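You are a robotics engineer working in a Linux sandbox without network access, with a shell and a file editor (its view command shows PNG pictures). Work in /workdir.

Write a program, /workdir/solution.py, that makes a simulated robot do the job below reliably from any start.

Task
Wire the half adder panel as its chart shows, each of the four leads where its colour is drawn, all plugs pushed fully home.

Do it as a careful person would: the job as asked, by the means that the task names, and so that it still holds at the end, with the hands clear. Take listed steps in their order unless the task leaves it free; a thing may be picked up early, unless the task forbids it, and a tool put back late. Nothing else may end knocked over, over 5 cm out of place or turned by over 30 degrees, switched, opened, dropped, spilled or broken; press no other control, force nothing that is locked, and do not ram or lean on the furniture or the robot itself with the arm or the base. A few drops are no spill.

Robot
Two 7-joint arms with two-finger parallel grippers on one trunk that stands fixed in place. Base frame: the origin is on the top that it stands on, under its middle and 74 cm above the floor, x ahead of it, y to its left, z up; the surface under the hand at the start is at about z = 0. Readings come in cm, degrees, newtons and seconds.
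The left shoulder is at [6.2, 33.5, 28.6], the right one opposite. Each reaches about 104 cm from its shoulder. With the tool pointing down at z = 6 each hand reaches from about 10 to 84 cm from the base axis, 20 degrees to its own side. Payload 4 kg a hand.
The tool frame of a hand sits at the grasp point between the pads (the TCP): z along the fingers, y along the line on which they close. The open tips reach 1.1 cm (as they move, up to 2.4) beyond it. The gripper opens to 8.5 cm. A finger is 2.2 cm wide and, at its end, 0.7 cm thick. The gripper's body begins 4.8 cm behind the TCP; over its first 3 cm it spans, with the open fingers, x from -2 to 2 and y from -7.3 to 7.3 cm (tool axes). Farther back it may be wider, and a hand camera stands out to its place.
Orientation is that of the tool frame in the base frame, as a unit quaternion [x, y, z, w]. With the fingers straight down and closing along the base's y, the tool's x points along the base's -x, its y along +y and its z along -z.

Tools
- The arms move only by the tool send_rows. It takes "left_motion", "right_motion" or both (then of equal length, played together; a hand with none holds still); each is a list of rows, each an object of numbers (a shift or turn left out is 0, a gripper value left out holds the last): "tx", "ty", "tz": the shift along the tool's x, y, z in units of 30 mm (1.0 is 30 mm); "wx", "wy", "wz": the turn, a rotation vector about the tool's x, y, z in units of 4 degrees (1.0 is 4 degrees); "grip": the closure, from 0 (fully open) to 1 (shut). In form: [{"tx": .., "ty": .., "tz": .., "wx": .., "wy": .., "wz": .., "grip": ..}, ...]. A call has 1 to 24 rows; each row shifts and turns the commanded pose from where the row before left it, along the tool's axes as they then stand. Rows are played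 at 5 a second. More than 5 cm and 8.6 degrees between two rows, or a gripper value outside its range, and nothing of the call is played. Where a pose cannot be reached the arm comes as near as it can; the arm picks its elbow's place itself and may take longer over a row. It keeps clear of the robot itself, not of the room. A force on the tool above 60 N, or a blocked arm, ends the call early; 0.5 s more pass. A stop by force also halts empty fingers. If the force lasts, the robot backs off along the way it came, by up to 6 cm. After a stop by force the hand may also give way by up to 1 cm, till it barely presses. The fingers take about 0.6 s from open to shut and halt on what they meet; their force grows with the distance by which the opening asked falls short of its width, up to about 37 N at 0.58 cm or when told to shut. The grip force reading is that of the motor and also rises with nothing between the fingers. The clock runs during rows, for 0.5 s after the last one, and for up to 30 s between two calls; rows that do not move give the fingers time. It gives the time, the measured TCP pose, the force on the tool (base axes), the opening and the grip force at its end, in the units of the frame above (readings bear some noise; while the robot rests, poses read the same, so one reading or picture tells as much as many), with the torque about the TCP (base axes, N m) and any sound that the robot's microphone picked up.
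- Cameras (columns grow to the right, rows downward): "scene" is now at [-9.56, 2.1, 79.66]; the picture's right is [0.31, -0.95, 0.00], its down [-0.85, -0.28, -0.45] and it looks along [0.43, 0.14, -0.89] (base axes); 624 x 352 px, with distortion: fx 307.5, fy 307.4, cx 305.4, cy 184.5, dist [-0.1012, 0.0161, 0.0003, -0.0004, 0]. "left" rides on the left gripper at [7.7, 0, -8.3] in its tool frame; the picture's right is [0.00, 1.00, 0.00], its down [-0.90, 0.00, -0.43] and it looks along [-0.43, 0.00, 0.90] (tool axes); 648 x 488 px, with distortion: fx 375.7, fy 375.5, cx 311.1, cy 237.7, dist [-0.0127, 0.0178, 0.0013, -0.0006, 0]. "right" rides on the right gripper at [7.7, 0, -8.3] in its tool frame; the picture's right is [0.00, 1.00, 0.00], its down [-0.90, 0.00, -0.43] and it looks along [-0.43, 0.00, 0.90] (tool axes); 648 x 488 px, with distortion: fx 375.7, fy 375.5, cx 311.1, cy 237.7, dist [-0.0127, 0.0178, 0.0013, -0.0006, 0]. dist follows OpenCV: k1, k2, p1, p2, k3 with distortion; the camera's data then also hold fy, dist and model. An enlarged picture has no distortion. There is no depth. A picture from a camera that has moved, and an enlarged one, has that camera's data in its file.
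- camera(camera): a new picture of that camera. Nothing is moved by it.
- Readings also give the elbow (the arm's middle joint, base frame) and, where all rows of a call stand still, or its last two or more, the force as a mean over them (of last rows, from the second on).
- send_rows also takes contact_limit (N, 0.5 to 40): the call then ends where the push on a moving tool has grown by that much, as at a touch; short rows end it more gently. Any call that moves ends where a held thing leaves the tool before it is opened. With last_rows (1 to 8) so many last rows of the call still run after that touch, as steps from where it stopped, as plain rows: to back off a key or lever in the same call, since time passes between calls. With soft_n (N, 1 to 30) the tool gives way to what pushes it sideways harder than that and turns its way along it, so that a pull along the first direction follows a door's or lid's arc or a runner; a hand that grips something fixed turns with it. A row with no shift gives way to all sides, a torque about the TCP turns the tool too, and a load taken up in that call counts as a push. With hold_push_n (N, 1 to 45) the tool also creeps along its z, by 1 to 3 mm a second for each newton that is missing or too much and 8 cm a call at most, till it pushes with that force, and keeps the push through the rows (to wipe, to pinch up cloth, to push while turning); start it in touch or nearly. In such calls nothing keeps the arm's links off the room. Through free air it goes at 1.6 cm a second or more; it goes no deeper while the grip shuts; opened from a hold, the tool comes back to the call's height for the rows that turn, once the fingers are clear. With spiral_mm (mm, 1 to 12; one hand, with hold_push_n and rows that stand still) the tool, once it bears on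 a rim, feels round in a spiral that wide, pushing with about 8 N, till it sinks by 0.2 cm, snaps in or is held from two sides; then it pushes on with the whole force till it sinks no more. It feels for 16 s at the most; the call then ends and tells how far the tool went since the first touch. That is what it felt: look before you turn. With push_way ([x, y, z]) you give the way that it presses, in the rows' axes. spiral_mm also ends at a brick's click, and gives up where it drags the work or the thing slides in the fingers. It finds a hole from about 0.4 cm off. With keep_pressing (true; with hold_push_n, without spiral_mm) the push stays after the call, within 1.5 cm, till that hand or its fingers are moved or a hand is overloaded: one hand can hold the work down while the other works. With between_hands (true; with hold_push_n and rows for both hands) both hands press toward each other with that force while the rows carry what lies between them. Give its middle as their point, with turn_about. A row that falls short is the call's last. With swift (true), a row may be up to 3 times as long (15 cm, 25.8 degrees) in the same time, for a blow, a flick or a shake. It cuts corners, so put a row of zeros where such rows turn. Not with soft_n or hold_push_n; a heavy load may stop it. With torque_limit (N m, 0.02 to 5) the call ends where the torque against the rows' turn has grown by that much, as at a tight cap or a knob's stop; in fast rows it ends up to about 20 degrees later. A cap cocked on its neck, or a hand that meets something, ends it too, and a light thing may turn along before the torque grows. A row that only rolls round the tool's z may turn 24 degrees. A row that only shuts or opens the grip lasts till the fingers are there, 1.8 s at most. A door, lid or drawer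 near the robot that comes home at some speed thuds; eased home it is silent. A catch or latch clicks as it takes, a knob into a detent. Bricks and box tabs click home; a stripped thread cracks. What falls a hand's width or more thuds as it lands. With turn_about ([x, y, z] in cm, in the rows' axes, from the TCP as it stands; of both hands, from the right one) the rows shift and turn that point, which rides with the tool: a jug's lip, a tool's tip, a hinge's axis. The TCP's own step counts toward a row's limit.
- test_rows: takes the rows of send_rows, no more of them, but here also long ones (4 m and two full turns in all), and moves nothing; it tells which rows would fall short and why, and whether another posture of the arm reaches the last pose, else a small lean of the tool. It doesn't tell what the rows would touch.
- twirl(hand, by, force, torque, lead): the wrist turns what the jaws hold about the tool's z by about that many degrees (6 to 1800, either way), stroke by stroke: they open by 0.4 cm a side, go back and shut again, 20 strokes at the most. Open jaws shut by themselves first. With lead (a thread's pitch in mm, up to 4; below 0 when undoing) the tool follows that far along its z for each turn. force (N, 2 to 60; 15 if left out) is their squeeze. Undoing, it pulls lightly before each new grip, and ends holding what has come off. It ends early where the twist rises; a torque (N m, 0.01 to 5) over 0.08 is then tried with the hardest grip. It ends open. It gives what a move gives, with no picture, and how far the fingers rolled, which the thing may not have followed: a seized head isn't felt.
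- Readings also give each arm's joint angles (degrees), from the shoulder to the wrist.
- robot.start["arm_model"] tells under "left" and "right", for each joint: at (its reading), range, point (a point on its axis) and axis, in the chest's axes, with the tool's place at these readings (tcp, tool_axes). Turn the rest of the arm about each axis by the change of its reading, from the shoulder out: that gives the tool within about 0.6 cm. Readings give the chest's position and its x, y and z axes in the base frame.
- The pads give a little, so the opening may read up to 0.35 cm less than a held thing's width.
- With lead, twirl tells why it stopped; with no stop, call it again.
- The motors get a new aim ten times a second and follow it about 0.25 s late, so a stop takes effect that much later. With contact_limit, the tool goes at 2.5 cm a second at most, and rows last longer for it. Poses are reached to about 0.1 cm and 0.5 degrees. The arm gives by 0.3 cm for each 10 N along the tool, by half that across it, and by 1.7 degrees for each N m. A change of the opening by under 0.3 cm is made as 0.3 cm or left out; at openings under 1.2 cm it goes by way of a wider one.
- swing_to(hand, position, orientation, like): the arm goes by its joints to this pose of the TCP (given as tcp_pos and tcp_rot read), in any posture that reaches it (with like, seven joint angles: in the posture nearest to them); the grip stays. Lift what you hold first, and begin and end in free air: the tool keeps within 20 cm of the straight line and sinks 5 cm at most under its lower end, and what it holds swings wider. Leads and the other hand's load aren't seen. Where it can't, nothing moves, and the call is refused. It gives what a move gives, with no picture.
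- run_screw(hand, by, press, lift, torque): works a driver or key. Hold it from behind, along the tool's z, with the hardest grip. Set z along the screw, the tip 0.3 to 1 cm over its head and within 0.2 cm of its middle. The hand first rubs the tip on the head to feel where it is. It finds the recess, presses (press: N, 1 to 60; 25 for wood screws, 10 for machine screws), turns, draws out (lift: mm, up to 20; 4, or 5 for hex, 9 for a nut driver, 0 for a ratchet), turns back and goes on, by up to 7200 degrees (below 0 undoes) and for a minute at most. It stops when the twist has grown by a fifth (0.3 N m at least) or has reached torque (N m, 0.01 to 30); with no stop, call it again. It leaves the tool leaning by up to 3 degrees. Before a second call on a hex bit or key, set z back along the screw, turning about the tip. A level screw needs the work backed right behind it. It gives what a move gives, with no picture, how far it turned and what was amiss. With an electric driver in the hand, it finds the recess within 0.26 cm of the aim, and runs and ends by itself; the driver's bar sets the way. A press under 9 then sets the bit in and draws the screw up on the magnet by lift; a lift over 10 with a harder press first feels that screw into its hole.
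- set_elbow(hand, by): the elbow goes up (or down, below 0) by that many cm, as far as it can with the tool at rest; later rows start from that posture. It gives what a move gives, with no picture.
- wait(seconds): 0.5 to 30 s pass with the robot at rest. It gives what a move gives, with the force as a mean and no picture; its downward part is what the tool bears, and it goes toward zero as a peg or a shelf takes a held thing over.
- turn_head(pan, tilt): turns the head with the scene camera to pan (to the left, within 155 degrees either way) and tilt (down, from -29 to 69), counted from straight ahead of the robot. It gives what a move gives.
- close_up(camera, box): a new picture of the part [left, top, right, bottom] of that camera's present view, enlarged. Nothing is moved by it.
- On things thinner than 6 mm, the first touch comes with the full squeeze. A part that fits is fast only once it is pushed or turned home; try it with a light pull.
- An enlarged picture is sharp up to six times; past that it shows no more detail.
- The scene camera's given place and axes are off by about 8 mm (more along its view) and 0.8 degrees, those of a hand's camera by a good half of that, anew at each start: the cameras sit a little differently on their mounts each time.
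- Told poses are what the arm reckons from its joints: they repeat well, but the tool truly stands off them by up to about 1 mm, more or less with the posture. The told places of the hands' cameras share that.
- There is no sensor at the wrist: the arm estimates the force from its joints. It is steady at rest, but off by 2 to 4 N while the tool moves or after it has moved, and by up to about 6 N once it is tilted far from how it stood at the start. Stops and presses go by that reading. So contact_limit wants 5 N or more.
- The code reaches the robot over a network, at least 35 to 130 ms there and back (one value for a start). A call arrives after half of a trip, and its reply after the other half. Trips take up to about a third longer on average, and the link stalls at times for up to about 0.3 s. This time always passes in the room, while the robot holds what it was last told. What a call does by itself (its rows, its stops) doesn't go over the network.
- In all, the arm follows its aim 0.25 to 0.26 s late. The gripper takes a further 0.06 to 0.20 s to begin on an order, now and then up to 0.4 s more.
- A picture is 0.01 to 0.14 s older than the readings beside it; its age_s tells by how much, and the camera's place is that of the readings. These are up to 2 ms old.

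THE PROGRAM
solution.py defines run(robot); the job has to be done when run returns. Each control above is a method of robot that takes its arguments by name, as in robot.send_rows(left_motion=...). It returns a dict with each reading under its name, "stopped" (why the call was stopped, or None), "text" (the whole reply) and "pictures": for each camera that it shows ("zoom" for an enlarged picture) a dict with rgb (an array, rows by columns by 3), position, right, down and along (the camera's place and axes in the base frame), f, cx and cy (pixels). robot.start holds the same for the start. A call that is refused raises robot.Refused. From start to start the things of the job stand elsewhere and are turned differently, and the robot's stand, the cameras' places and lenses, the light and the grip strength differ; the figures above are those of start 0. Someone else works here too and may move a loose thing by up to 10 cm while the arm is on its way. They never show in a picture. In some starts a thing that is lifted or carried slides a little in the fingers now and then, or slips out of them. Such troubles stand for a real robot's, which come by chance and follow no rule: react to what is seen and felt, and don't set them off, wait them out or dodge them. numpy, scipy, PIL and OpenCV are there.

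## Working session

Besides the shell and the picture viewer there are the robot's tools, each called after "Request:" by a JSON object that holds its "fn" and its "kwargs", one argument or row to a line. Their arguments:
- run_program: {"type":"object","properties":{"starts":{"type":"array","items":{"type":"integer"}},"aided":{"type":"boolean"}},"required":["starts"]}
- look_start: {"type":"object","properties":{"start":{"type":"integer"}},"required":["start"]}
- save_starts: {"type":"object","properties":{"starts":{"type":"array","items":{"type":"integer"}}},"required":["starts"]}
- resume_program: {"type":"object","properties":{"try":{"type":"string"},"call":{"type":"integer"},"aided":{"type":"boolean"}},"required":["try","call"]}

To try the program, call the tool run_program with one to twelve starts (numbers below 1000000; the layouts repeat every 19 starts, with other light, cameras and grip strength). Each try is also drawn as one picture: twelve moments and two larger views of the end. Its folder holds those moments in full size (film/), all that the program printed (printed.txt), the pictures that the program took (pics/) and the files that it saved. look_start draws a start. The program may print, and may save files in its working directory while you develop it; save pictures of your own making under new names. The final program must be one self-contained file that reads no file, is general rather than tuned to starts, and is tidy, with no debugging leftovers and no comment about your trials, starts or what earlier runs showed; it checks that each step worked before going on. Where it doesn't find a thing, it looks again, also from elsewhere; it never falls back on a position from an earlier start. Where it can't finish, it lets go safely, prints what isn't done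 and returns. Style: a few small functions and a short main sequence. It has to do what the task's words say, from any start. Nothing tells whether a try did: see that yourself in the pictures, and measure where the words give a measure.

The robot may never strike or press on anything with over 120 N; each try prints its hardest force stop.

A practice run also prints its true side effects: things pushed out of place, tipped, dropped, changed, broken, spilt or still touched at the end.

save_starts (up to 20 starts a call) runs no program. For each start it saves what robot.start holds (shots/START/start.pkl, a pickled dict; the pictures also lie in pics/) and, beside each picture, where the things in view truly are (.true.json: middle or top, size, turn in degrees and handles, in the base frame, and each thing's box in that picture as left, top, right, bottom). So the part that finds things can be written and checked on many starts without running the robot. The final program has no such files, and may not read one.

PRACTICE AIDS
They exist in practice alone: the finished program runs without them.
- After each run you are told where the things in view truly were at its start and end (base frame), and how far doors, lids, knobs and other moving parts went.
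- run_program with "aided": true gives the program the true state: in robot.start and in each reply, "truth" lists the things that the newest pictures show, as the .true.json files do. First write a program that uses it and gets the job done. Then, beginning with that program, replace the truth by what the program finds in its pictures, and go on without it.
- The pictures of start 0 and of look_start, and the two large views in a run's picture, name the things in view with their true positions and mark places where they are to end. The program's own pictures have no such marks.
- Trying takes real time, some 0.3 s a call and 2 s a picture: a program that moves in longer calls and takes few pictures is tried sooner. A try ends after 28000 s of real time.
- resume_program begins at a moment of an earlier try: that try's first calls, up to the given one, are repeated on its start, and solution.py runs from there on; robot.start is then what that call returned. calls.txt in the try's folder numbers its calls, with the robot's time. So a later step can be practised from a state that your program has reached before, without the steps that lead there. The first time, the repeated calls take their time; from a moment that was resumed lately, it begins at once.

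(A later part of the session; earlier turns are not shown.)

```bash
cd /workdir && cat build.sh && wc -l src/*.py && cat src/0_head.py src/1_vision.py
```

```text
#!/bin/sh
cd /workdir
if [ "$1" = final ]; then cat src/*.py > solution.py; else cat src/*.py dev/hooks.py $1 > solution.py; fi
python -c "import ast;ast.parse(open('solution.py').read())"; wc -l solution.py
  127 src/0_head.py
  286 src/1_vision.py
  330 src/2_arms.py
  502 src/3_task.py
 1245 total
"""Wires the half adder panel as its chart shows.

A plug that lies flat is taken with the hand leaning by about 45 degrees, so that a quarter turn
stands it upright with the hand leaning the other way and its camera facing pin and socket.
Lengths are in cm and angles in degrees. A pose is a 4 x 4 matrix in the base frame. A plug's
frame sits in the middle of its body's front face, with z along the pin.
"""
from contextlib import suppress
from functools import reduce
from itertools import islice, product

import cv2
import numpy as np
from scipy.ndimage import map_coordinates
from scipy.optimize import least_squares, linear_sum_assignment
from scipy.sparse import csr_matrix
from scipy.sparse.csgraph import dijkstra
from scipy.spatial.transform import Rotation

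EX, EY, UP = np.eye(3)
RANDOM = np.random.default_rng(0)

# The panel, from the middle of its sockets: the input column, then the gate column, far to near.
SOCKETS = np.array([[x, y, 0.0] for y in (4.2, -4.2) for x in (5.4, 2.2, -2.2, -5.4)])
SOCKET_NAMES = ["A upper", "A lower", "B upper", "B lower", "XOR upper", "XOR lower", "AND upper", "AND lower"]
ORDER = (4, 0, 1, 5, 2, 6, 7, 3)
SOCKET_RADIUS = 0.73
PANEL_TOP = 3.4

# The chart leans back and draws the sockets enlarged.
CHART_SLOPE, CHART_SCALE = 62.0, 1.49

# Each lead's colour as log(red / green) and log(blue / green), after white balance.
HUES = {"red": (1.45, -0.1), "yellow": (0.27, -1.8), "blue": (-0.55, 0.75), "green": (-1.0, -0.6)}

# The plug: its pin's length, and its eight-sided body as (z, half the width across flats).
PIN = 1.4
BODY = np.array([[r * np.cos(a) / np.cos(np.pi / 8), r * np.sin(a) / np.cos(np.pi / 8), z]
                 for z, r in ((0.0, 0.55), (-0.06, 0.61), (-2.7, 0.61), (-3.0, 0.42))
                 for a in np.pi / 8 + np.arange(8) * np.pi / 4])
NOSE = np.maximum(BODY[:24], [-1, -1, -0.6])
MIDDLE = np.array([0, 0, -1.5])
OUTLINE_POINTS = 72
CORD_REACH = 26.0

PIN_DOWN = np.diag([1.0, -1.0, -1.0])

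# Boxes, from the table under the sockets' middle: table, two walls, panel, and the kit next to it.
# The table's lies a little low, since the fingertips may come close to it.
FIXTURES = np.array([[(-99, -199, -50), (99, 99, -0.5)], [(-99, 30.3, -50), (99, 99, 199)],
                     [(46, -199, -50), (99, 99, 199)], [(-8.2, -12.9, -50), (8.2, 8.95, PANEL_TOP)],
                     [(-20, -99, -50), (99, -37, 7.5)], [(-20, -99, -50), (99, -48, 14)], [(19, -99, -50), (99, -38, 28)]])
MAST = [((0, 0, 0), (0, 0, 6), 5.0), ((6.7, 0, 9.3), (-8, 0, 13.3), 4.0), ((0, 0, 12), (-15, 0, 70), 3.0),
        ((-15, 0, 74), (-10, 2, 80), 9.0)]

# Balls that enclose the hand: x, y, z and radius in the tool frame.
HAND_BALLS = np.array([(x, side * y, z, r) for side in (1, -1) for x, y, z, r in (
    (-0.75, 1.45, 2.0, 0.35), (0.75, 1.45, 2.0, 0.35), (-0.45, 1.8, 1.2, 0.7), (0.45, 1.8, 1.2, 0.7),
    (-0.45, 1.8, 0.1, 0.7), (0.45, 1.8, 0.1, 0.7), (0, 1.9, -1.6, 1.4), (0, 2.8, -4, 2.0), (0, 4.7, -6.8, 1.9),
    (0, 1.6, -6.8, 2.4), (5.6, 2.4, -15.4, 2.6))]
    + [(0, 0, z, r) for z, r in ((-10.5, 4.2), (-15, 4.7), (-20, 4.8), (-25.5, 5.3), (-31, 5.8))]
    + [(8.35, 0, -10, 2.0), (5.5, 0, -11.5, 1.8), (-4, 0, -10.5, 2.6)])
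# Balls that enclose the arm: joint, share of the link beyond it, offset along the joint's axis, and radius.
ARM_BALLS = ([(1, share, 0, 6.3) for share in (0.35, 0.55, 0.8)] + [(3, share, 0, 5.8) for share in (0.25, 0.5, 0.75)]
             + [(joint, 0, side * offset, r) for joint, offset, r in ((3, 3.3, 6.2), (5, 4.2, 4.6)) for side in (1, -1)])

JAWS_OPEN = 0.76
FINGER_TIP = np.array([[-1.1, 0, 2.35], [1.1, 0, 2.35]])
CAMERA_AT = np.array([7.7, 0.0, -8.3])
HOVER, TRAVEL_FLOOR = 13.8, 10.5
LONGEST_SWING = np.array([60, 50, 60, 50, 80, 60, 130])
STIFFNESS = 50.0
SWITCH_COST = 80
LOOKOUTS = (-19, 16, 0, -32, 25)
TRIES, ROUNDS = 4, 3


class Setback(Exception):
    """A step did not work; the caller may look again and start over."""


# ---------------------------------------------------------------- geometry

def unit(v):
    return v / np.linalg.norm(v, axis=-1, keepdims=True)


def turn(axis, degrees):
    """Rotation matrices about one axis, for any array of angles."""
    angle = np.radians(np.asarray(degrees, float))[..., None, None]
    cross = np.cross(np.eye(3), axis)
    return np.eye(3) + np.sin(angle) * cross + (1 - np.cos(angle)) * (cross @ cross)


def pose(position=(0, 0, 0), rotation=np.eye(3)):
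    matrix = np.eye(4)
    matrix[:3, :3], matrix[:3, 3] = rotation, position
    return matrix


def nudge(x):
    """The pose of a shift followed by a rotation vector."""
    return pose(x[:3], Rotation.from_rotvec(x[3:6], degrees=True).as_matrix())


def place(frame, points):
    return np.asarray(points, float) @ frame[:3, :3].T + frame[:3, 3]


def shifted(frame, by):
    return pose(frame[:3, 3] + by, frame[:3, :3])


def axes_of(z, y):
    """The rotation with this z axis and its y axis as near to y as can be."""
    x = unit(np.cross(y, z))
    return np.stack([x, np.cross(z, x), z], -1)


def segment_distance(points, a, b):
    along = np.clip((points - a) @ (b - a) / ((b - a) @ (b - a)), 0, 1)
    return np.linalg.norm(points - a - along[..., None] * (b - a), axis=-1)


def circle(count):
    return turn(UP, np.arange(count) * 360 / count) @ EX


# ---------------------------------------------------------------- vision

class View:
    """A picture and the camera that took it; mount corrects where that sits on its hand."""

    def __init__(self, picture, white=(1, 1, 1), hand=np.eye(4), mount=np.eye(4)):
        self.picture, self.hand = picture, hand
        self.rgb = picture["rgb"].astype(np.float32) / np.float32(white)
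        told = pose(picture["position"], np.stack([picture[k] for k in ("right", "down", "along")], 1))
        self.on_hand = np.linalg.inv(hand) @ told
        self.remount(mount)
        self.focal = np.array([picture["f"], picture.get("fy", picture["f"])])
        self.centre = np.array([picture["cx"], picture["cy"]])
        self.dist = np.array(picture.get("dist", np.zeros(5)), float)
        self.smooth = cv2.GaussianBlur(self.rgb, (0, 0), 0.8)
        self.tints = {}

    def remount(self, mount):
        self.frame = self.hand @ self.on_hand @ mount
        self.eye = self.frame[:3, 3]

    def pixels(self, points):
        local = (points - self.eye) @ self.frame[:3, :3]
        x, y = np.moveaxis(np.clip(local[..., :2] / np.maximum(local[..., 2:], 0.1), -1.5, 1.5), -1, 0)
        k1, k2, p1, p2, _ = self.dist
        r = x * x + y * y
        gain = 1 + k1 * r + k2 * r * r + 2 * p1 * y + 2 * p2 * x
        return self.centre + self.focal * np.stack([x * gain + p2 * r, y * gain + p1 * r], -1)

    def ray(self, pixel):
        x, y = cv2.undistortPoints(((pixel - self.centre) / self.focal).reshape(1, 1, 2), np.eye(3), self.dist).ravel()
        return unit(self.frame[:3, :3] @ [x, y, 1])

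    def scale(self, point):
        """Pixels per cm at a point."""
        return self.focal[0] / max((point - self.eye) @ self.frame[:3, 2], 1.0)

    def covers(self, pixels):
        return ((pixels > 6) & (pixels < np.array(self.rgb.shape[1::-1]) - 7)).all(-1)

    def shows(self, points):
        return self.covers(self.pixels(points))

    def sample(self, image, points):
        return read_pixels(image, self.pixels(points))

    def tint(self, colour=None):
        """Per pixel, 0 to 1: how surely it has that lead's colour, or that of any lead."""
        if colour is None:
            return reduce(np.maximum, map(self.tint, HUES))
        if colour not in self.tints:
            hue = np.array(HUES[colour], np.float32)
            chroma = np.log((self.smooth[..., ::2] + 4) / (self.smooth[..., 1:2] + 4))
            along, aside = chroma @ hue / (hue @ hue), np.abs(chroma @ [hue[1], -hue[0]]) / (hue @ hue)
            self.tints[colour] = (np.clip((along - 0.25) / 0.25, 0, 1) * (aside < 0.42 * along)).astype(np.float32)
        return self.tints[colour]


def read_pixels(image, pixels):
    return map_coordinates(image, [pixels[..., 1], pixels[..., 0]], order=1)


def match_dots(view, image, dots, radius, tilt, xs, ys):
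    """Where a pattern of bright dots, standing on the table's top, best fits an image: score and pose."""
    rim = np.vstack([0.6 * radius * circle(6), 1.45 * radius * circle(6)])
    pattern = (dots[:, None] + rim @ tilt.T).reshape(-1, 3)
    wanted = unit(np.tile(np.repeat([1.0, -1.0], 6), len(dots)))

    def best(spots, yaws):
        scores = []
        for yaw in yaws:
            seen = view.sample(image, spots[:, None] + pattern @ turn(UP, yaw).T)
            seen -= seen.mean(1, keepdims=True)
            scores.append(seen @ wanted / (np.linalg.norm(seen, axis=1) + 0.3 * image.std()))
        i, j = np.unravel_index(np.argmax(scores), (len(yaws), len(spots)))
        return scores[i][j], spots[j], yaws[i]

    def grid(x, y):
        return np.stack(np.meshgrid(x, y, 0.0), -1).reshape(-1, 3)

    _, spot, yaw = best(grid(np.arange(*xs, 0.6 * radius), np.arange(*ys, 0.6 * radius)), np.arange(-18, 19, 4.5))
    fine = np.linspace(-0.6, 0.6, 9) * radius
    score, spot, yaw = best(spot + grid(fine, fine), yaw + np.arange(-4, 4.1, 0.5))
    return score, pose(spot, turn(UP, yaw))


def find_panel(view, xs=(15, 45), ys=(-20, 45), levels=(PANEL_TOP,)):
    """The pose of the middle of the sockets, on whichever level it seems to be, or None."""
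    darkness = 255 - view.smooth.max(2)
    matches = [match_dots(view, darkness, SOCKETS + level * UP, SOCKET_RADIUS, np.eye(3), xs, ys) for level in levels]
    best = np.argmax([score for score, _ in matches])
    return shifted(matches[best][1], levels[best] * UP) if matches[best][0] > 0.7 else None


def white_of(view, panel):
    """The camera's colour cast, from the bare strip between the two columns of sockets."""
    strip = place(panel, np.mgrid[-6:6:20j, -2:2:7j, 0:1].T.reshape(-1, 3))
    white = np.array([np.median(view.sample(view.picture["rgb"][..., i].astype(float), strip)) for i in range(3)])
    return white / white[1]


def read_chart(view, panel):
    """The pose of the chart's foot and the colour it draws at each socket, or None."""
    tilt = turn(EY, -CHART_SLOPE)
    dots = (CHART_SCALE * SOCKETS + [14.6, 3.3, 0]) @ tilt.T
    x, y = panel[:2, 3]
    score, foot = match_dots(view, view.tint(), dots, 1.0, tilt, (x + 8, x + 36), (y - 25, y + 25))
    spots = place(foot, dots[:, None] + 0.5 * circle(8) @ tilt.T)
    ends = 2 * list(HUES)
    shares = np.array([view.sample(view.tint(colour), spots).mean(1) for colour in ends]).T
    sockets, chosen = linear_sum_assignment(-shares)
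    # Seven dots settle the eighth, which a cord may cover.
    if score > 0.55 and np.sum(shares[sockets, chosen] > 0.5) >= 7:
        return foot, [ends[i] for i in chosen]
    return None


def socket_middle(view, guess):
    """The middle of a socket's dark ring on the level of the guess, or None if it isn't seen clearly."""
    spokes, radii = circle(48), np.linspace(0.45, 1.0, 40)
    for _ in range(3):
        points = guess + spokes[:, None] * radii[:, None]
        light = view.sample(view.rgb.max(2), points)
        dark, bright = np.percentile(light, [15, 80])
        edges = 0.45 + 0.55 * np.clip((bright - light) / (bright - dark + 1e-6), 0, 1).mean(1)
        fit = least_squares(lambda x: spokes[:, :2] @ x[:2] + x[2] - edges, [0, 0, SOCKET_RADIUS],
                            loss="cauchy", f_scale=0.02)
        guess = guess + [*fit.x[:2], 0]
    clear = np.mean(np.abs(fit.fun) < 0.04) > 0.65 and abs(fit.x[2] - SOCKET_RADIUS) < 0.06
    return guess if clear and bright > 1.6 * dark and view.shows(points).all() else None


def fit_mount(views, guess):
    """From several views of the sockets: how the camera sits off its told place, and the panel's pose."""
    sightings = []
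    for view in views:
        view.remount(np.eye(4))
        rough = find_panel(view, guess[0, 3] + [-4, 4], guess[1, 3] + [-4, 4], PANEL_TOP + np.linspace(-2.4, 2.4, 7))
        found = [] if rough is None else [(s, socket_middle(view, place(rough, s))) for s in SOCKETS]
        found = [(s, view.pixels(middle)) for s, middle in found if middle is not None]
        if len(found) >= 4:
            sightings.append((view, *map(np.array, zip(*found))))
    if len(sightings) < 5:
        return None

    def misfit(x):
        errors = [x[:6], [(x[8] - PANEL_TOP) * 40]]
        for view, sockets, pixels in sightings:
            view.remount(nudge(x))
            errors.append((view.pixels(sockets @ turn(UP, x[9]).T + x[6:9]) - pixels).ravel())
        return np.concatenate(errors)

    fit = least_squares(misfit, [0] * 6 + [*guess[:3, 3], 0], loss="soft_l1")
    return (nudge(fit.x), pose(fit.x[6:9], turn(UP, fit.x[9]))) if np.median(np.abs(fit.fun)) < 1 else None


def silhouette(view, points):
    """The corners of a convex shape's outline in a view, its sides, and their outward normals."""
    pixels = view.pixels(points)
    corners = pixels[cv2.convexHull(pixels.astype(np.float32), returnPoints=False).ravel()]
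    sides = np.roll(corners, -1, 0) - corners
    return corners, sides, unit(sides) @ [[0, -1], [1, 0]]


def find_edges(view, colour, points, reach):
    """Pixels where the colour ends, within reach of the outline of these points."""
    corners, sides, normals = silhouette(view, points)
    run = np.append(0, np.cumsum(np.linalg.norm(sides, axis=1)))
    side, share = np.divmod(np.interp(np.arange(OUTLINE_POINTS) / OUTLINE_POINTS * run[-1], run, range(len(run))), 1)
    corners, sides, normals = (part[side.astype(int)] for part in (corners, sides, normals))
    starts, scale = corners + share[:, None] * sides, view.scale(points[0])
    steps = np.arange(-reach * scale - 1, reach * scale + 1.01, 0.2)

    def profile(image, offset):
        return read_pixels(image, starts[:, None] + normals[:, None] * (steps + offset)[:, None])

    gap, tint = max(2.0, 0.04 * scale), view.tint(colour)
    red, blue = HUES[colour]
    contrast = view.smooth @ np.float32([red, -red - blue, blue])
    drop = (profile(contrast, -1) - profile(contrast, 1)) * np.clip(profile(tint, -gap) - profile(tint, gap) - 0.4, 0, 0.3)
    drop *= np.exp(-0.5 * (steps / steps[-1] / 1.5) ** 2)
    edges = starts + normals * steps[drop.argmax(1)][:, None]
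    return edges[(drop.max(1) > 0) & view.covers(edges)]


def fit_plug(views, colour, guess, slack=(1, 1, 1, 15, 15), finer=(1, 0.03), shape=BODY, reaches=(0.45, 0.45, 0.2, 0.1)):
    """Fits a plug's pose to its outline; gives it and, for each view, the share of the outline that agrees.

    slack is how far the guess may be off in its own x, y, z and its turns about x and y; finer is the
    same for its roll and for how much stouter than its shape the plug may look.
    """
    def moved(x):
        return guess @ pose(MIDDLE) @ nudge(np.append(x[:5], 0)) @ pose(-MIDDLE, turn(UP, x[5]))

    def gaps(x):
        points = place(moved(x), shape)
        for view, edges in zip(views, outlines):
            (corners, _, normals), scale = silhouette(view, points), view.scale(points[0])
            gap = (edges @ normals.T - (corners * normals).sum(1)).max(1) - x[6] * scale
            yield gap / (reaches[-1] * (7 + 0.12 * scale))

    def misfit(x):
        gap = np.concatenate(list(gaps(x)))
        return np.append(0.4 * gap / (1 + (gap / max(1.0, 0.8 * reach / reaches[-1])) ** 2) ** 0.45, x / slack)

    x, slack = np.zeros(7), np.append(slack, finer)
    for reach in reaches:
        outlines = [find_edges(view, colour, place(moved(x), shape), reach) for view in views]
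        x = least_squares(misfit, x, x_scale=slack, max_nfev=20).x
    return moved(x), np.array([np.exp(-(gap / 2) ** 2).sum() / OUTLINE_POINTS for gap in gaps(x)])


def fit_nose(view, colour, guess):
    """A held plug's pose from the curve of its front edge, which tells how it has turned in the fingers, or None."""
    fits = [fit_plug([view], colour, guess @ pose(rotation=turn(UP, roll)), (0.15, 0.1, 0.5, 2, 10), (20, 0.008),
                     NOSE, (0.5, 0.25, 0.1, 0.04, 0.02)) for roll in (0, 15, -15)]
    plug, share = max(fits, key=lambda fit: fit[1][0])
    return pose(plug[:3, 3], axes_of(plug[:3, 2], guess[:3, 1])) if share[0] > 0.47 else None


def likeness(views, colour, middles, pins):
    """How well plugs with these middles and pin directions match the colour in the views, up to 1."""
    marks = np.array([(z, side, 1 / 15) for z in (-1.2, -0.6, 0, 0.6, 1.1) for side in (-0.35, 0, 0.35)]
                     + [(z, side, -1 / 20) for z in (-1.0, 0, 1.0) for side in (-0.9, 0.9)]
                     + [(1.9, side, -1 / 12) for side in (-0.35, 0, 0.35)]
                     + [(-1.95, side, -1 / 20) for side in (-0.55, 0.55)]
                     + [(z, 0, 1 / 8) for z in (-1.8, -2.1)])
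    total = 0
    for view in views:
        across = unit(np.cross(pins, middles - view.eye))
        points = middles[:, None] + marks[:, :1] * pins[:, None] + marks[:, 1:2] * across[:, None]
        total = total + view.sample(view.tint(colour), points) @ marks[:, 2] / 1.25
    return total / len(views)


def thick_spots(view, colour):
    """Pixels where the colour is as wide as a plug's body, which a cord is not."""
    scale = view.focal[0] / (view.eye[2] - 2) * abs(view.frame[2, 2])
    mask = cv2.morphologyEx((view.tint(colour) > 0.5).astype(np.uint8), cv2.MORPH_CLOSE, np.ones((3, 3)))
    depth = cv2.distanceTransform(mask, cv2.DIST_L2, 5)
    count, labels, stats, _ = cv2.connectedComponentsWithStats((depth > 0.33 * scale).astype(np.uint8))
    for i in range(1, count):
        area = stats[i, cv2.CC_STAT_AREA] / scale ** 2
        if 0.25 < area < 9:
            spots = np.argwhere(labels == i)[:, ::-1].astype(float)
            yield spots.mean(0)
            if area > 2.2:
                yield from spots[np.linspace(0, len(spots) - 1, 8).astype(int)[1:-1]]


def find_plugs(views, colour):
    """Rough poses of the plugs of one colour that some views show, the likeliest first."""
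    pins = (turn(UP, np.arange(0, 360, 15))[:, None] @ turn(EY, [-25, 0, 25, 50, 75]) @ EX).reshape(-1, 3)
    heights, found, plugs = np.arange(0.6, 7, 0.5), [], []
    for view, spot in [(view, spot) for view in views for spot in thick_spots(view, colour)]:
        ray = view.ray(spot)
        middles = view.eye + ray * ((heights - view.eye[2]) / min(ray[2], -0.1))[:, None]
        tried = np.repeat(middles, len(pins), 0), np.tile(pins, (len(middles), 1))
        for spread in (0.5, 0.3, 0.15, 0.08, 0.04):
            scores = likeness(views, colour, *tried) - 0.04 * np.abs(tried[1][:, 2]) - 0.015 * np.abs(tried[0][:, 2] - 0.6)
            middle, pin = (np.repeat(part[np.argsort(-scores)[:8]], 60, 0) for part in tried)
            tried = (middle + RANDOM.normal(0, spread, middle.shape), unit(pin + RANDOM.normal(0, spread / 2, pin.shape)))
        found.append((scores.max(), middle[0], pin[0]))
    for score, middle, pin in sorted(found, key=lambda hit: -hit[0]):
        apart = [np.linalg.norm(np.cross(place(plug, MIDDLE) - middle, unit(middle - view.eye)))
                 for plug in plugs for view in views]
        if score > 0.6 and min(apart, default=9) > 1.6:
            plugs.append(lying_pose(middle + 1.5 * pin, pin))
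    return plugs


def settled(plug, eye):
    """Where a plug that seems to lie about on the table really lies, along the line of sight from this eye."""
    middle, pin = place(plug, MIDDLE), plug[:3, 2]
    pin = unit(pin * [1, 1, abs(pin[2]) > 0.05])
    gap = place(lying_pose(middle + 1.5 * pin, pin), np.vstack([BODY, (PIN + 0.1) * UP]))[:, 2].min()
    if gap > 0.3:
        return lying_pose(plug[:3, 3], plug[:3, 2])
    return lying_pose(middle + 1.5 * pin - gap * (eye - middle) / (eye - middle)[2], pin)


def lying_pose(face, pin):
    """A plug's pose with its y axis level and its x axis upward."""
    return pose(face, axes_of(pin, np.cross(pin, UP) + 1e-9 * EY))
```

```bash
cd /workdir && cat src/2_arms.py
```

```text
# ---------------------------------------------------------------- the room and the arms

class Room:
    """What is known of the bench, and so what the arms must keep clear of."""

    def __init__(self):
        self.panel, self.chart = None, None
        self.loose = {colour: [] for colour in HUES}
        self.seated, self.views, self.setbacks = {}, [], 0

    def whim(self, count):
        """Random extra costs that grow with the setbacks in a row, so that a new try goes another way."""
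        return 50 * self.setbacks * RANDOM.random(count)

    def socket(self, index):
        return place(self.panel, SOCKETS[index])

    def anchor(self, colour):
        """Where a lead's cord leaves its first plug, once that is plugged in."""
        return next((self.socket(index) + 4 * UP for index, seated in self.seated.items() if seated == colour), None)

    def is_loose(self, plug):
        """Whether what looks like a plug is neither plugged in nor part of the chart or the kit."""
        middle = place(plug, MIDDLE)
        in_socket = any(np.linalg.norm((middle - self.socket(index))[:2]) < 0.9 for index in self.seated)
        return not in_socket and middle[2] < 8 and self.distance(middle, []) > -0.5

    def note(self, views, colour, plugs):
        """Replaces the loose plugs of one colour that these views should show by those that they do show."""
        unseen = [plug for plug in self.loose[colour] if not all(view.shows(place(plug, MIDDLE)) for view in views)]
        self.loose[colour] = [plug for plug in plugs if self.is_loose(plug)] + unseen

    def hides(self, socket, eye):
        """Whether a plug that is plugged in stands between a socket and an eye."""
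        return any(segment_distance(self.socket(index)[:2], socket[:2], eye[:2]) < 1.5 for index in self.seated)

    def is_bare(self, points):
        """Whether the latest views show no lead at any of these points."""
        return np.min([view.sample(view.tint(), points) for view in self.views], 0).max() < 0.5

    def boxes(self):
        """Frame, low corner and high corner of the table, walls, panel, neighbouring kit and chart."""
        table = pose(self.panel[:3, 3] - PANEL_TOP * UP)
        chart = pose([12, 0, 0]) if self.chart is None else self.chart
        half_width = 40 if self.chart is None else 22.5
        return [(table, *corners) for corners in FIXTURES] + [
            (table @ chart @ pose(rotation=turn(EY, -CHART_SLOPE)), (0, -half_width, -15), (31, half_width, 1))]

    def rods(self, but=None):
        """Ends and radius of the mast's parts and of every known plug."""
        plugs = [plug for plugs in self.loose.values() for plug in plugs if plug is not but]
        plugs += [pose(self.socket(index), PIN_DOWN) for index in self.seated]
        return MAST + [(*place(plug, [[0, 0, -0.2], [0, 0, -3.1]]), 0.62) for plug in plugs]

    def distance(self, points, rods):
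        gaps = [segment_distance(points, np.array(a), np.array(b)) - radius for a, b, radius in rods]
        for frame, low, high in self.boxes():
            local = place(np.linalg.inv(frame), points)
            out = np.maximum(low - local, local - high)
            gaps.append(np.linalg.norm(np.maximum(out, 0), axis=-1) + np.minimum(out.max(-1), 0))
        return reduce(np.minimum, gaps)


class Kinematics:
    """An arm's joints. Postures are rows of seven joint angles."""

    def __init__(self, start, side):
        model = start["arm_model"][side]
        self.at, self.axes = np.array(model["at"]), unit(np.array(model["axis"]))
        self.limits = np.array(model["range"], float).T
        self.points = np.array(model["point"] + [model["tcp"]]) + start["chest position"]
        self.tool = Rotation.from_quat(start[f"{side}_tcp_rot"]).as_matrix()
        self.signs = np.array([-1, 1, 1, 1, 1, 1, 1] if side == "left" else [1, 1, -1, 1, -1, 1, -1])
        self.shoulder = np.append(self.points[0, :2], self.points[1, 2])
        self.lengths = np.linalg.norm(np.diff(self.points[1::2], axis=0), axis=1)

    def forward(self, q):
        """Points on the joints' axes and the TCP, the tool's rotation, and the joints' axes."""
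        rotation = np.broadcast_to(np.eye(3), q.shape[:-1] + (3, 3))
        points, axes = [np.broadcast_to(self.points[0], q.shape[:-1] + (3,))], []
        for j, axis in enumerate(self.axes):
            axes.append(rotation @ axis)
            rotation = rotation @ turn(axis, q[..., j] - self.at[j])
            points.append(points[-1] + rotation @ (self.points[j + 1] - self.points[j]))
        return np.stack(points, -2), rotation @ self.tool, np.stack(axes, -2)

    def slack(self, q):
        return np.minimum(q - self.limits[0], self.limits[1] - q).min(-1)

    def postures(self, target):
        """Postures that roughly reach a pose, for a range of places of the elbow."""
        upper, fore, hand = self.lengths
        to_wrist = place(target, [0, 0, -hand]) - self.shoulder
        span, way = np.linalg.norm(to_wrist), unit(to_wrist)
        along = (upper ** 2 - fore ** 2 + span ** 2) / (2 * span)
        if abs(along) > upper - 1:
            return np.zeros((0, 7))
        aside = turn(way, np.arange(-70, 71, 10)) @ unit(UP - way * way[2])
        elbow = along * way + np.sqrt(upper ** 2 - along ** 2) * aside
        u, f = unit(elbow), unit(to_wrist - elbow)
        hinge = np.cross(u, f)
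        first = Rotation.from_matrix(axes_of(u, hinge)).as_euler("ZYZ", degrees=True)
        last = Rotation.from_matrix(axes_of(f, hinge).swapaxes(1, 2) @ target[:3, :3]).as_euler("ZYZ", degrees=True)
        bend = np.degrees(np.arccos((u * f).sum(-1)))[:, None]
        q = np.vstack([np.hstack([a, bend, b + [0, 0, 180]])
                       for a in (first, first * [1, -1, 1] + [180, 0, 180])
                       for b in (last, last * [1, -1, 1] + [180, 0, 180])])
        q = (q * self.signs + 180) % 360 - 180
        return q[self.slack(q) > 4]

    def refine(self, q, position, rotation=None):
        """Brings postures to a position, and to a rotation if given, by the least joint motion."""
        for _ in range(3):
            points, tool, axes = self.forward(q)
            effect, error = np.cross(axes, points[:, 7:] - points[:, :7]), position - points[:, 7]
            if rotation is not None:
                effect = np.concatenate([effect, 20 * axes], -1)
                error = np.hstack([error, 20 * Rotation.from_matrix(rotation @ tool.swapaxes(1, 2)).as_rotvec()])
            damped = effect.swapaxes(1, 2) @ effect + np.eye(error.shape[1])
            q = q + np.degrees(effect @ np.linalg.solve(damped, error[..., None]))[..., 0]
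        return q


class Arm(Kinematics):
    """One arm with its camera: plans clear of the room, moves and looks."""

    def __init__(self, robot, side, readings, room):
        super().__init__(robot.start, side)
        self.robot, self.side, self.readings, self.room = robot, side, readings, room
        self.other, self.parked, self.hold, self.heard = None, False, None, ""
        self.lens = View(robot.start["pictures"][side], hand=self.tcp)
        self.mount, self.white = np.eye(4), np.ones(3)

    def reading(self, name):
        return np.array(self.readings[f"{self.side}_{name}"], float)

    @property
    def q(self):
        return self.reading("joint angles")

    @property
    def tcp(self):
        return pose(self.reading("tcp_pos"), Rotation.from_quat(self.reading("tcp_rot")).as_matrix())

    @property
    def plug(self):
        """The pose of the held plug."""
        return self.tcp @ np.linalg.inv(self.hold)

    @property
    def has_plug(self):
        return 1.05 < self.reading("gripper_width") < 1.45

    # Planning

    def clearance(self, q, rods):
        """For each posture, the least gap of the fingertips and that of all the rest."""
        points, tool, axes = self.forward(q)
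        links = [points[:, j] + share * (points[:, j + 2] - points[:, j]) + offset * axes[:, j]
                 for j, share, offset, _ in ARM_BALLS]
        balls = np.concatenate([points[:, 7:] + HAND_BALLS[:, :3] @ tool.swapaxes(1, 2), np.stack(links, 1)], 1)
        columns = [(arm.shoulder * [1, 1, 0], arm.shoulder, 5.2) for arm in (self, self.other)]
        gaps = self.room.distance(balls, rods + columns) - np.append(HAND_BALLS[:, 3], [r for *_, r in ARM_BALLS])
        tips = np.append(HAND_BALLS[:, 3] < 1, np.zeros(len(ARM_BALLS), bool))
        return gaps[:, tips].min(1), gaps[:, ~tips].min(1)

    def rods(self):
        points = self.forward(self.q)[0]
        return [(points[a], points[a + 2], radius) for a, radius in ((1, 7), (3, 6.5), (5, 10))]

    def stances(self, paths, but=None):
        """For some paths of poses: postures from which rows can follow one, their costs, and which it is."""
        found = [(np.zeros((0, 7)), np.zeros(0), np.zeros(0, int))]
        rods = self.room.rods(but) + (self.other.rods() if self.other.parked else [])
        for index, poses in enumerate(paths):
            trail = [self.postures(poses[0])]
            if not len(trail[0]):
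                continue
            for target in poses:
                trail.append(self.refine(trail[-1], target[:3, 3], target[:3, :3]))
            trail = np.array(trail[1:])
            tips, rest = np.reshape(self.clearance(np.vstack(trail), rods), (2, len(poses), -1)).min(1)
            slack, drift = self.slack(trail).min(0), np.abs(trail - trail[0]).max((0, 2))
            awkward = 200 * self.forward(trail[-1])[2][:, 3, 2] ** 2 + 0.3 * np.abs(trail[-1, :, 2])
            tight = 150 * np.maximum(0, 0.5 - tips) + 60 * np.maximum(0, 1.5 - rest) + 4 * np.maximum(0, 15 - slack)
            good = (tips > 0) & (rest > 0) & (slack > 5) & (drift < 40)
            found.append((trail[0, good], (tight + awkward)[good], np.full(good.sum(), index)))
        return [np.concatenate(part) for part in zip(*found)]

    def has_room(self, positions):
        """For each position, whether the hand fits there, turned as it is."""
        q = self.refine(np.tile(self.q, (len(positions), 1)), positions, self.tcp[:3, :3])
        return (np.minimum(*self.clearance(q, self.room.rods())) > 0) & (self.slack(q) > 2)

    def leeway(self, q, anchor):
        """For each posture on a journey, the least of the arm's gaps and of the slack of a cord that is tied."""
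        tcps = self.forward(q)[0][:, 7]
        gaps = np.minimum(self.clearance(q, self.room.rods() + self.other.rods())[1], tcps[:, 2] - TRAVEL_FLOOR)
        return gaps if anchor is None else np.minimum(gaps, CORD_REACH - np.linalg.norm(tcps - anchor, axis=1))

    def can_swing(self, start, goal, anchor):
        q = np.linspace(start, goal, 12)
        gaps, heights = self.leeway(q, anchor), self.forward(q)[0][:, 7, 2]
        return gaps.min() > min(0, gaps[0] - 0.2) and heights.min() > heights[[0, -1]].min() - 4

    def scatter(self, goals, spread, anchor):
        """Clear postures on the way to some goals, drawn at random, with the TCP near the straight line."""
        ends = RANDOM.choice(goals, 500)
        share, bend = RANDOM.random((500, 1)), spread * RANDOM.random((500, 1))
        line = (1 - share) * self.tcp[:3, 3] + share * self.forward(ends)[0][:, 7]
        q = (1 - share) * self.q + share * ends + bend * RANDOM.normal(0, 25, (500, 7))
        q = self.refine(q, line + bend * RANDOM.normal([0, 0, 6], 6, (500, 3)))
        return q[(self.slack(q) > 3) & (self.leeway(q, anchor) > 0.3)]

    def route(self, goals, costs, anchor):
        """The cheapest chain of clear swings to any of the goals: its postures and which goal it is."""
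        ranking = np.argsort(costs + effort(self.q, goals))
        for spread in (0.5, 1, 1.3, 1.6, 2, 2) if len(goals) else ():
            chosen = ranking[:int(30 * spread ** 3) + 2]
            nodes = np.vstack([goals[chosen], self.scatter(goals[chosen], spread, anchor), self.q])
            links = (effort(nodes[:, None], nodes) + 25) * (np.abs(nodes[:, None] - nodes) < LONGEST_SWING).all(-1)
            for _ in range(100):
                totals, before = dijkstra(csr_matrix(links), indices=len(nodes) - 1, return_predecessors=True)
                chain = [np.argmin(totals[:len(chosen)] + costs[chosen])]
                while before[chain[0]] >= 0:
                    chain.insert(0, before[chain[0]])
                if len(chain) == 1:
                    break
                blocked = [(a, b) for a, b in zip(chain, chain[1:]) if not self.can_swing(nodes[a], nodes[b], anchor)]
                if not blocked:
                    return nodes[chain[1:]], chosen[chain[-1]]
                links[tuple(zip(*blocked))] = 0
        raise Setback(f"the {self.side} arm has no clear way")

    # Moving

    def call(self, control, **arguments):
        try:
            reply = getattr(self.robot, control)(**arguments)
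        except self.robot.Refused as refusal:
            raise Setback(f"{control} was refused: {refusal}") from None
        self.readings.update(reply)
        self.heard += str(reply.get("heard") or "")
        return reply

    def swing(self, q):
        """Swings to a posture; tells whether the robot found a way there."""
        points, tool, _ = self.forward(q)
        try:
            stop = self.call("swing_to", hand=self.side, position=points[7].tolist(), like=q.tolist(),
                             orientation=Rotation.from_matrix(tool).as_quat().tolist())["stopped"]
        except Setback:
            return False
        self.parked = False
        if stop:
            raise Setback(f"the {self.side} arm was stopped: {stop}")
        return True

    def travel(self, goals, costs, indices, anchor=None):
        """Goes to the cheapest of the stances to which there is a clear route; gives its path's index."""
        costs = costs + self.room.whim(len(goals))
        for _ in range(5):
            waypoints, best = self.route(goals, costs, anchor)
            if all(map(self.swing, waypoints)):
                return indices[best]
            costs = costs + 400 * (effort(goals[best], goals) < 60)
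        raise Setback(f"the {self.side} arm finds no way")

    def visit(self, paths, anchor=None, penalties=0):
        """Goes to the first pose of whichever path suits best, with the other arm out of the way; gives the path."""
        self.other.park()
        goals, costs, indices = self.stances(paths)
        return paths[self.travel(goals, costs + np.broadcast_to(penalties, len(paths))[indices], indices, anchor)]

    def park(self):
        if not self.parked:
            spot = [46, min(1.2 * self.shoulder[1], self.room.panel[1, 3] + 16), 70]
            goals, costs, indices = self.stances([[pose(spot, turn(EY, 125) @ turn(UP, roll))] for roll in range(0, 360, 30)])
            self.travel(goals, 10 * costs, indices)
            self.parked = True

    def move(self, target, step=3.0, **limits):
        """Goes straight to a pose by rows; tells why it was stopped, if it was."""
        change = np.linalg.inv(self.tcp) @ target
        spin = Rotation.from_matrix(change[:3, :3]).as_rotvec(degrees=True)
        count = 1 + int(max(np.linalg.norm(change[:3, 3]) / step, np.linalg.norm(spin) / 7))
        shifts = Rotation.from_rotvec(np.outer(-np.arange(count) / count, spin), degrees=True).apply(change[:3, 3])
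        rows = [dict(zip(("tx", "ty", "tz", "wx", "wy", "wz"), (np.append(shift / 3, spin / 4) / count).tolist()))
                for shift in shifts]
        for first in range(0, count, 24):
            stop = self.call("send_rows", **{f"{self.side}_motion": rows[first:first + 24]}, **limits)["stopped"]
            if stop:
                return stop
        return None

    def shift(self, by, step=3.0, **limits):
        return self.move(shifted(self.tcp, by), step, **limits)

    def grip(self, closure):
        self.call("send_rows", **{f"{self.side}_motion": [{"grip": closure}]})

    def look(self, at, zoom):
        """A picture from the hand, enlarged round a point."""
        self.lens.remount(self.mount)
        if zoom == 1:
            picture = self.call("camera", camera=self.side)["pictures"][self.side]
        else:
            size = np.array(self.lens.rgb.shape[1::-1])
            middle = self.lens.pixels(place(self.lens.hand @ np.linalg.inv(self.tcp), at))
            corner = np.clip(middle - size / zoom / 2, 0, size - size / zoom)
            box = np.append(corner, corner + size / zoom).astype(int).tolist()
            picture = self.call("close_up", camera=self.side, box=box)["pictures"]["zoom"]
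        return View(picture, self.white, self.tcp, self.mount)

    def look_along(self, paths, at, zoom):
        """Views of a point from each pose of whichever path suits best."""
        path = self.visit(paths)
        views = [self.look(at, zoom)]
        for target in path[1:]:
            if self.move(target):
                raise Setback(f"the {self.side} arm was stopped")
            views.append(self.look(at, zoom))
        return views


def effort(start, goal):
    """How far the joints have to go, the heavy ones counting more."""
    return np.linalg.norm((goal - start) * [1, 1.5, 1, 1, 0.7, 0.7, 0.6], axis=-1)
```

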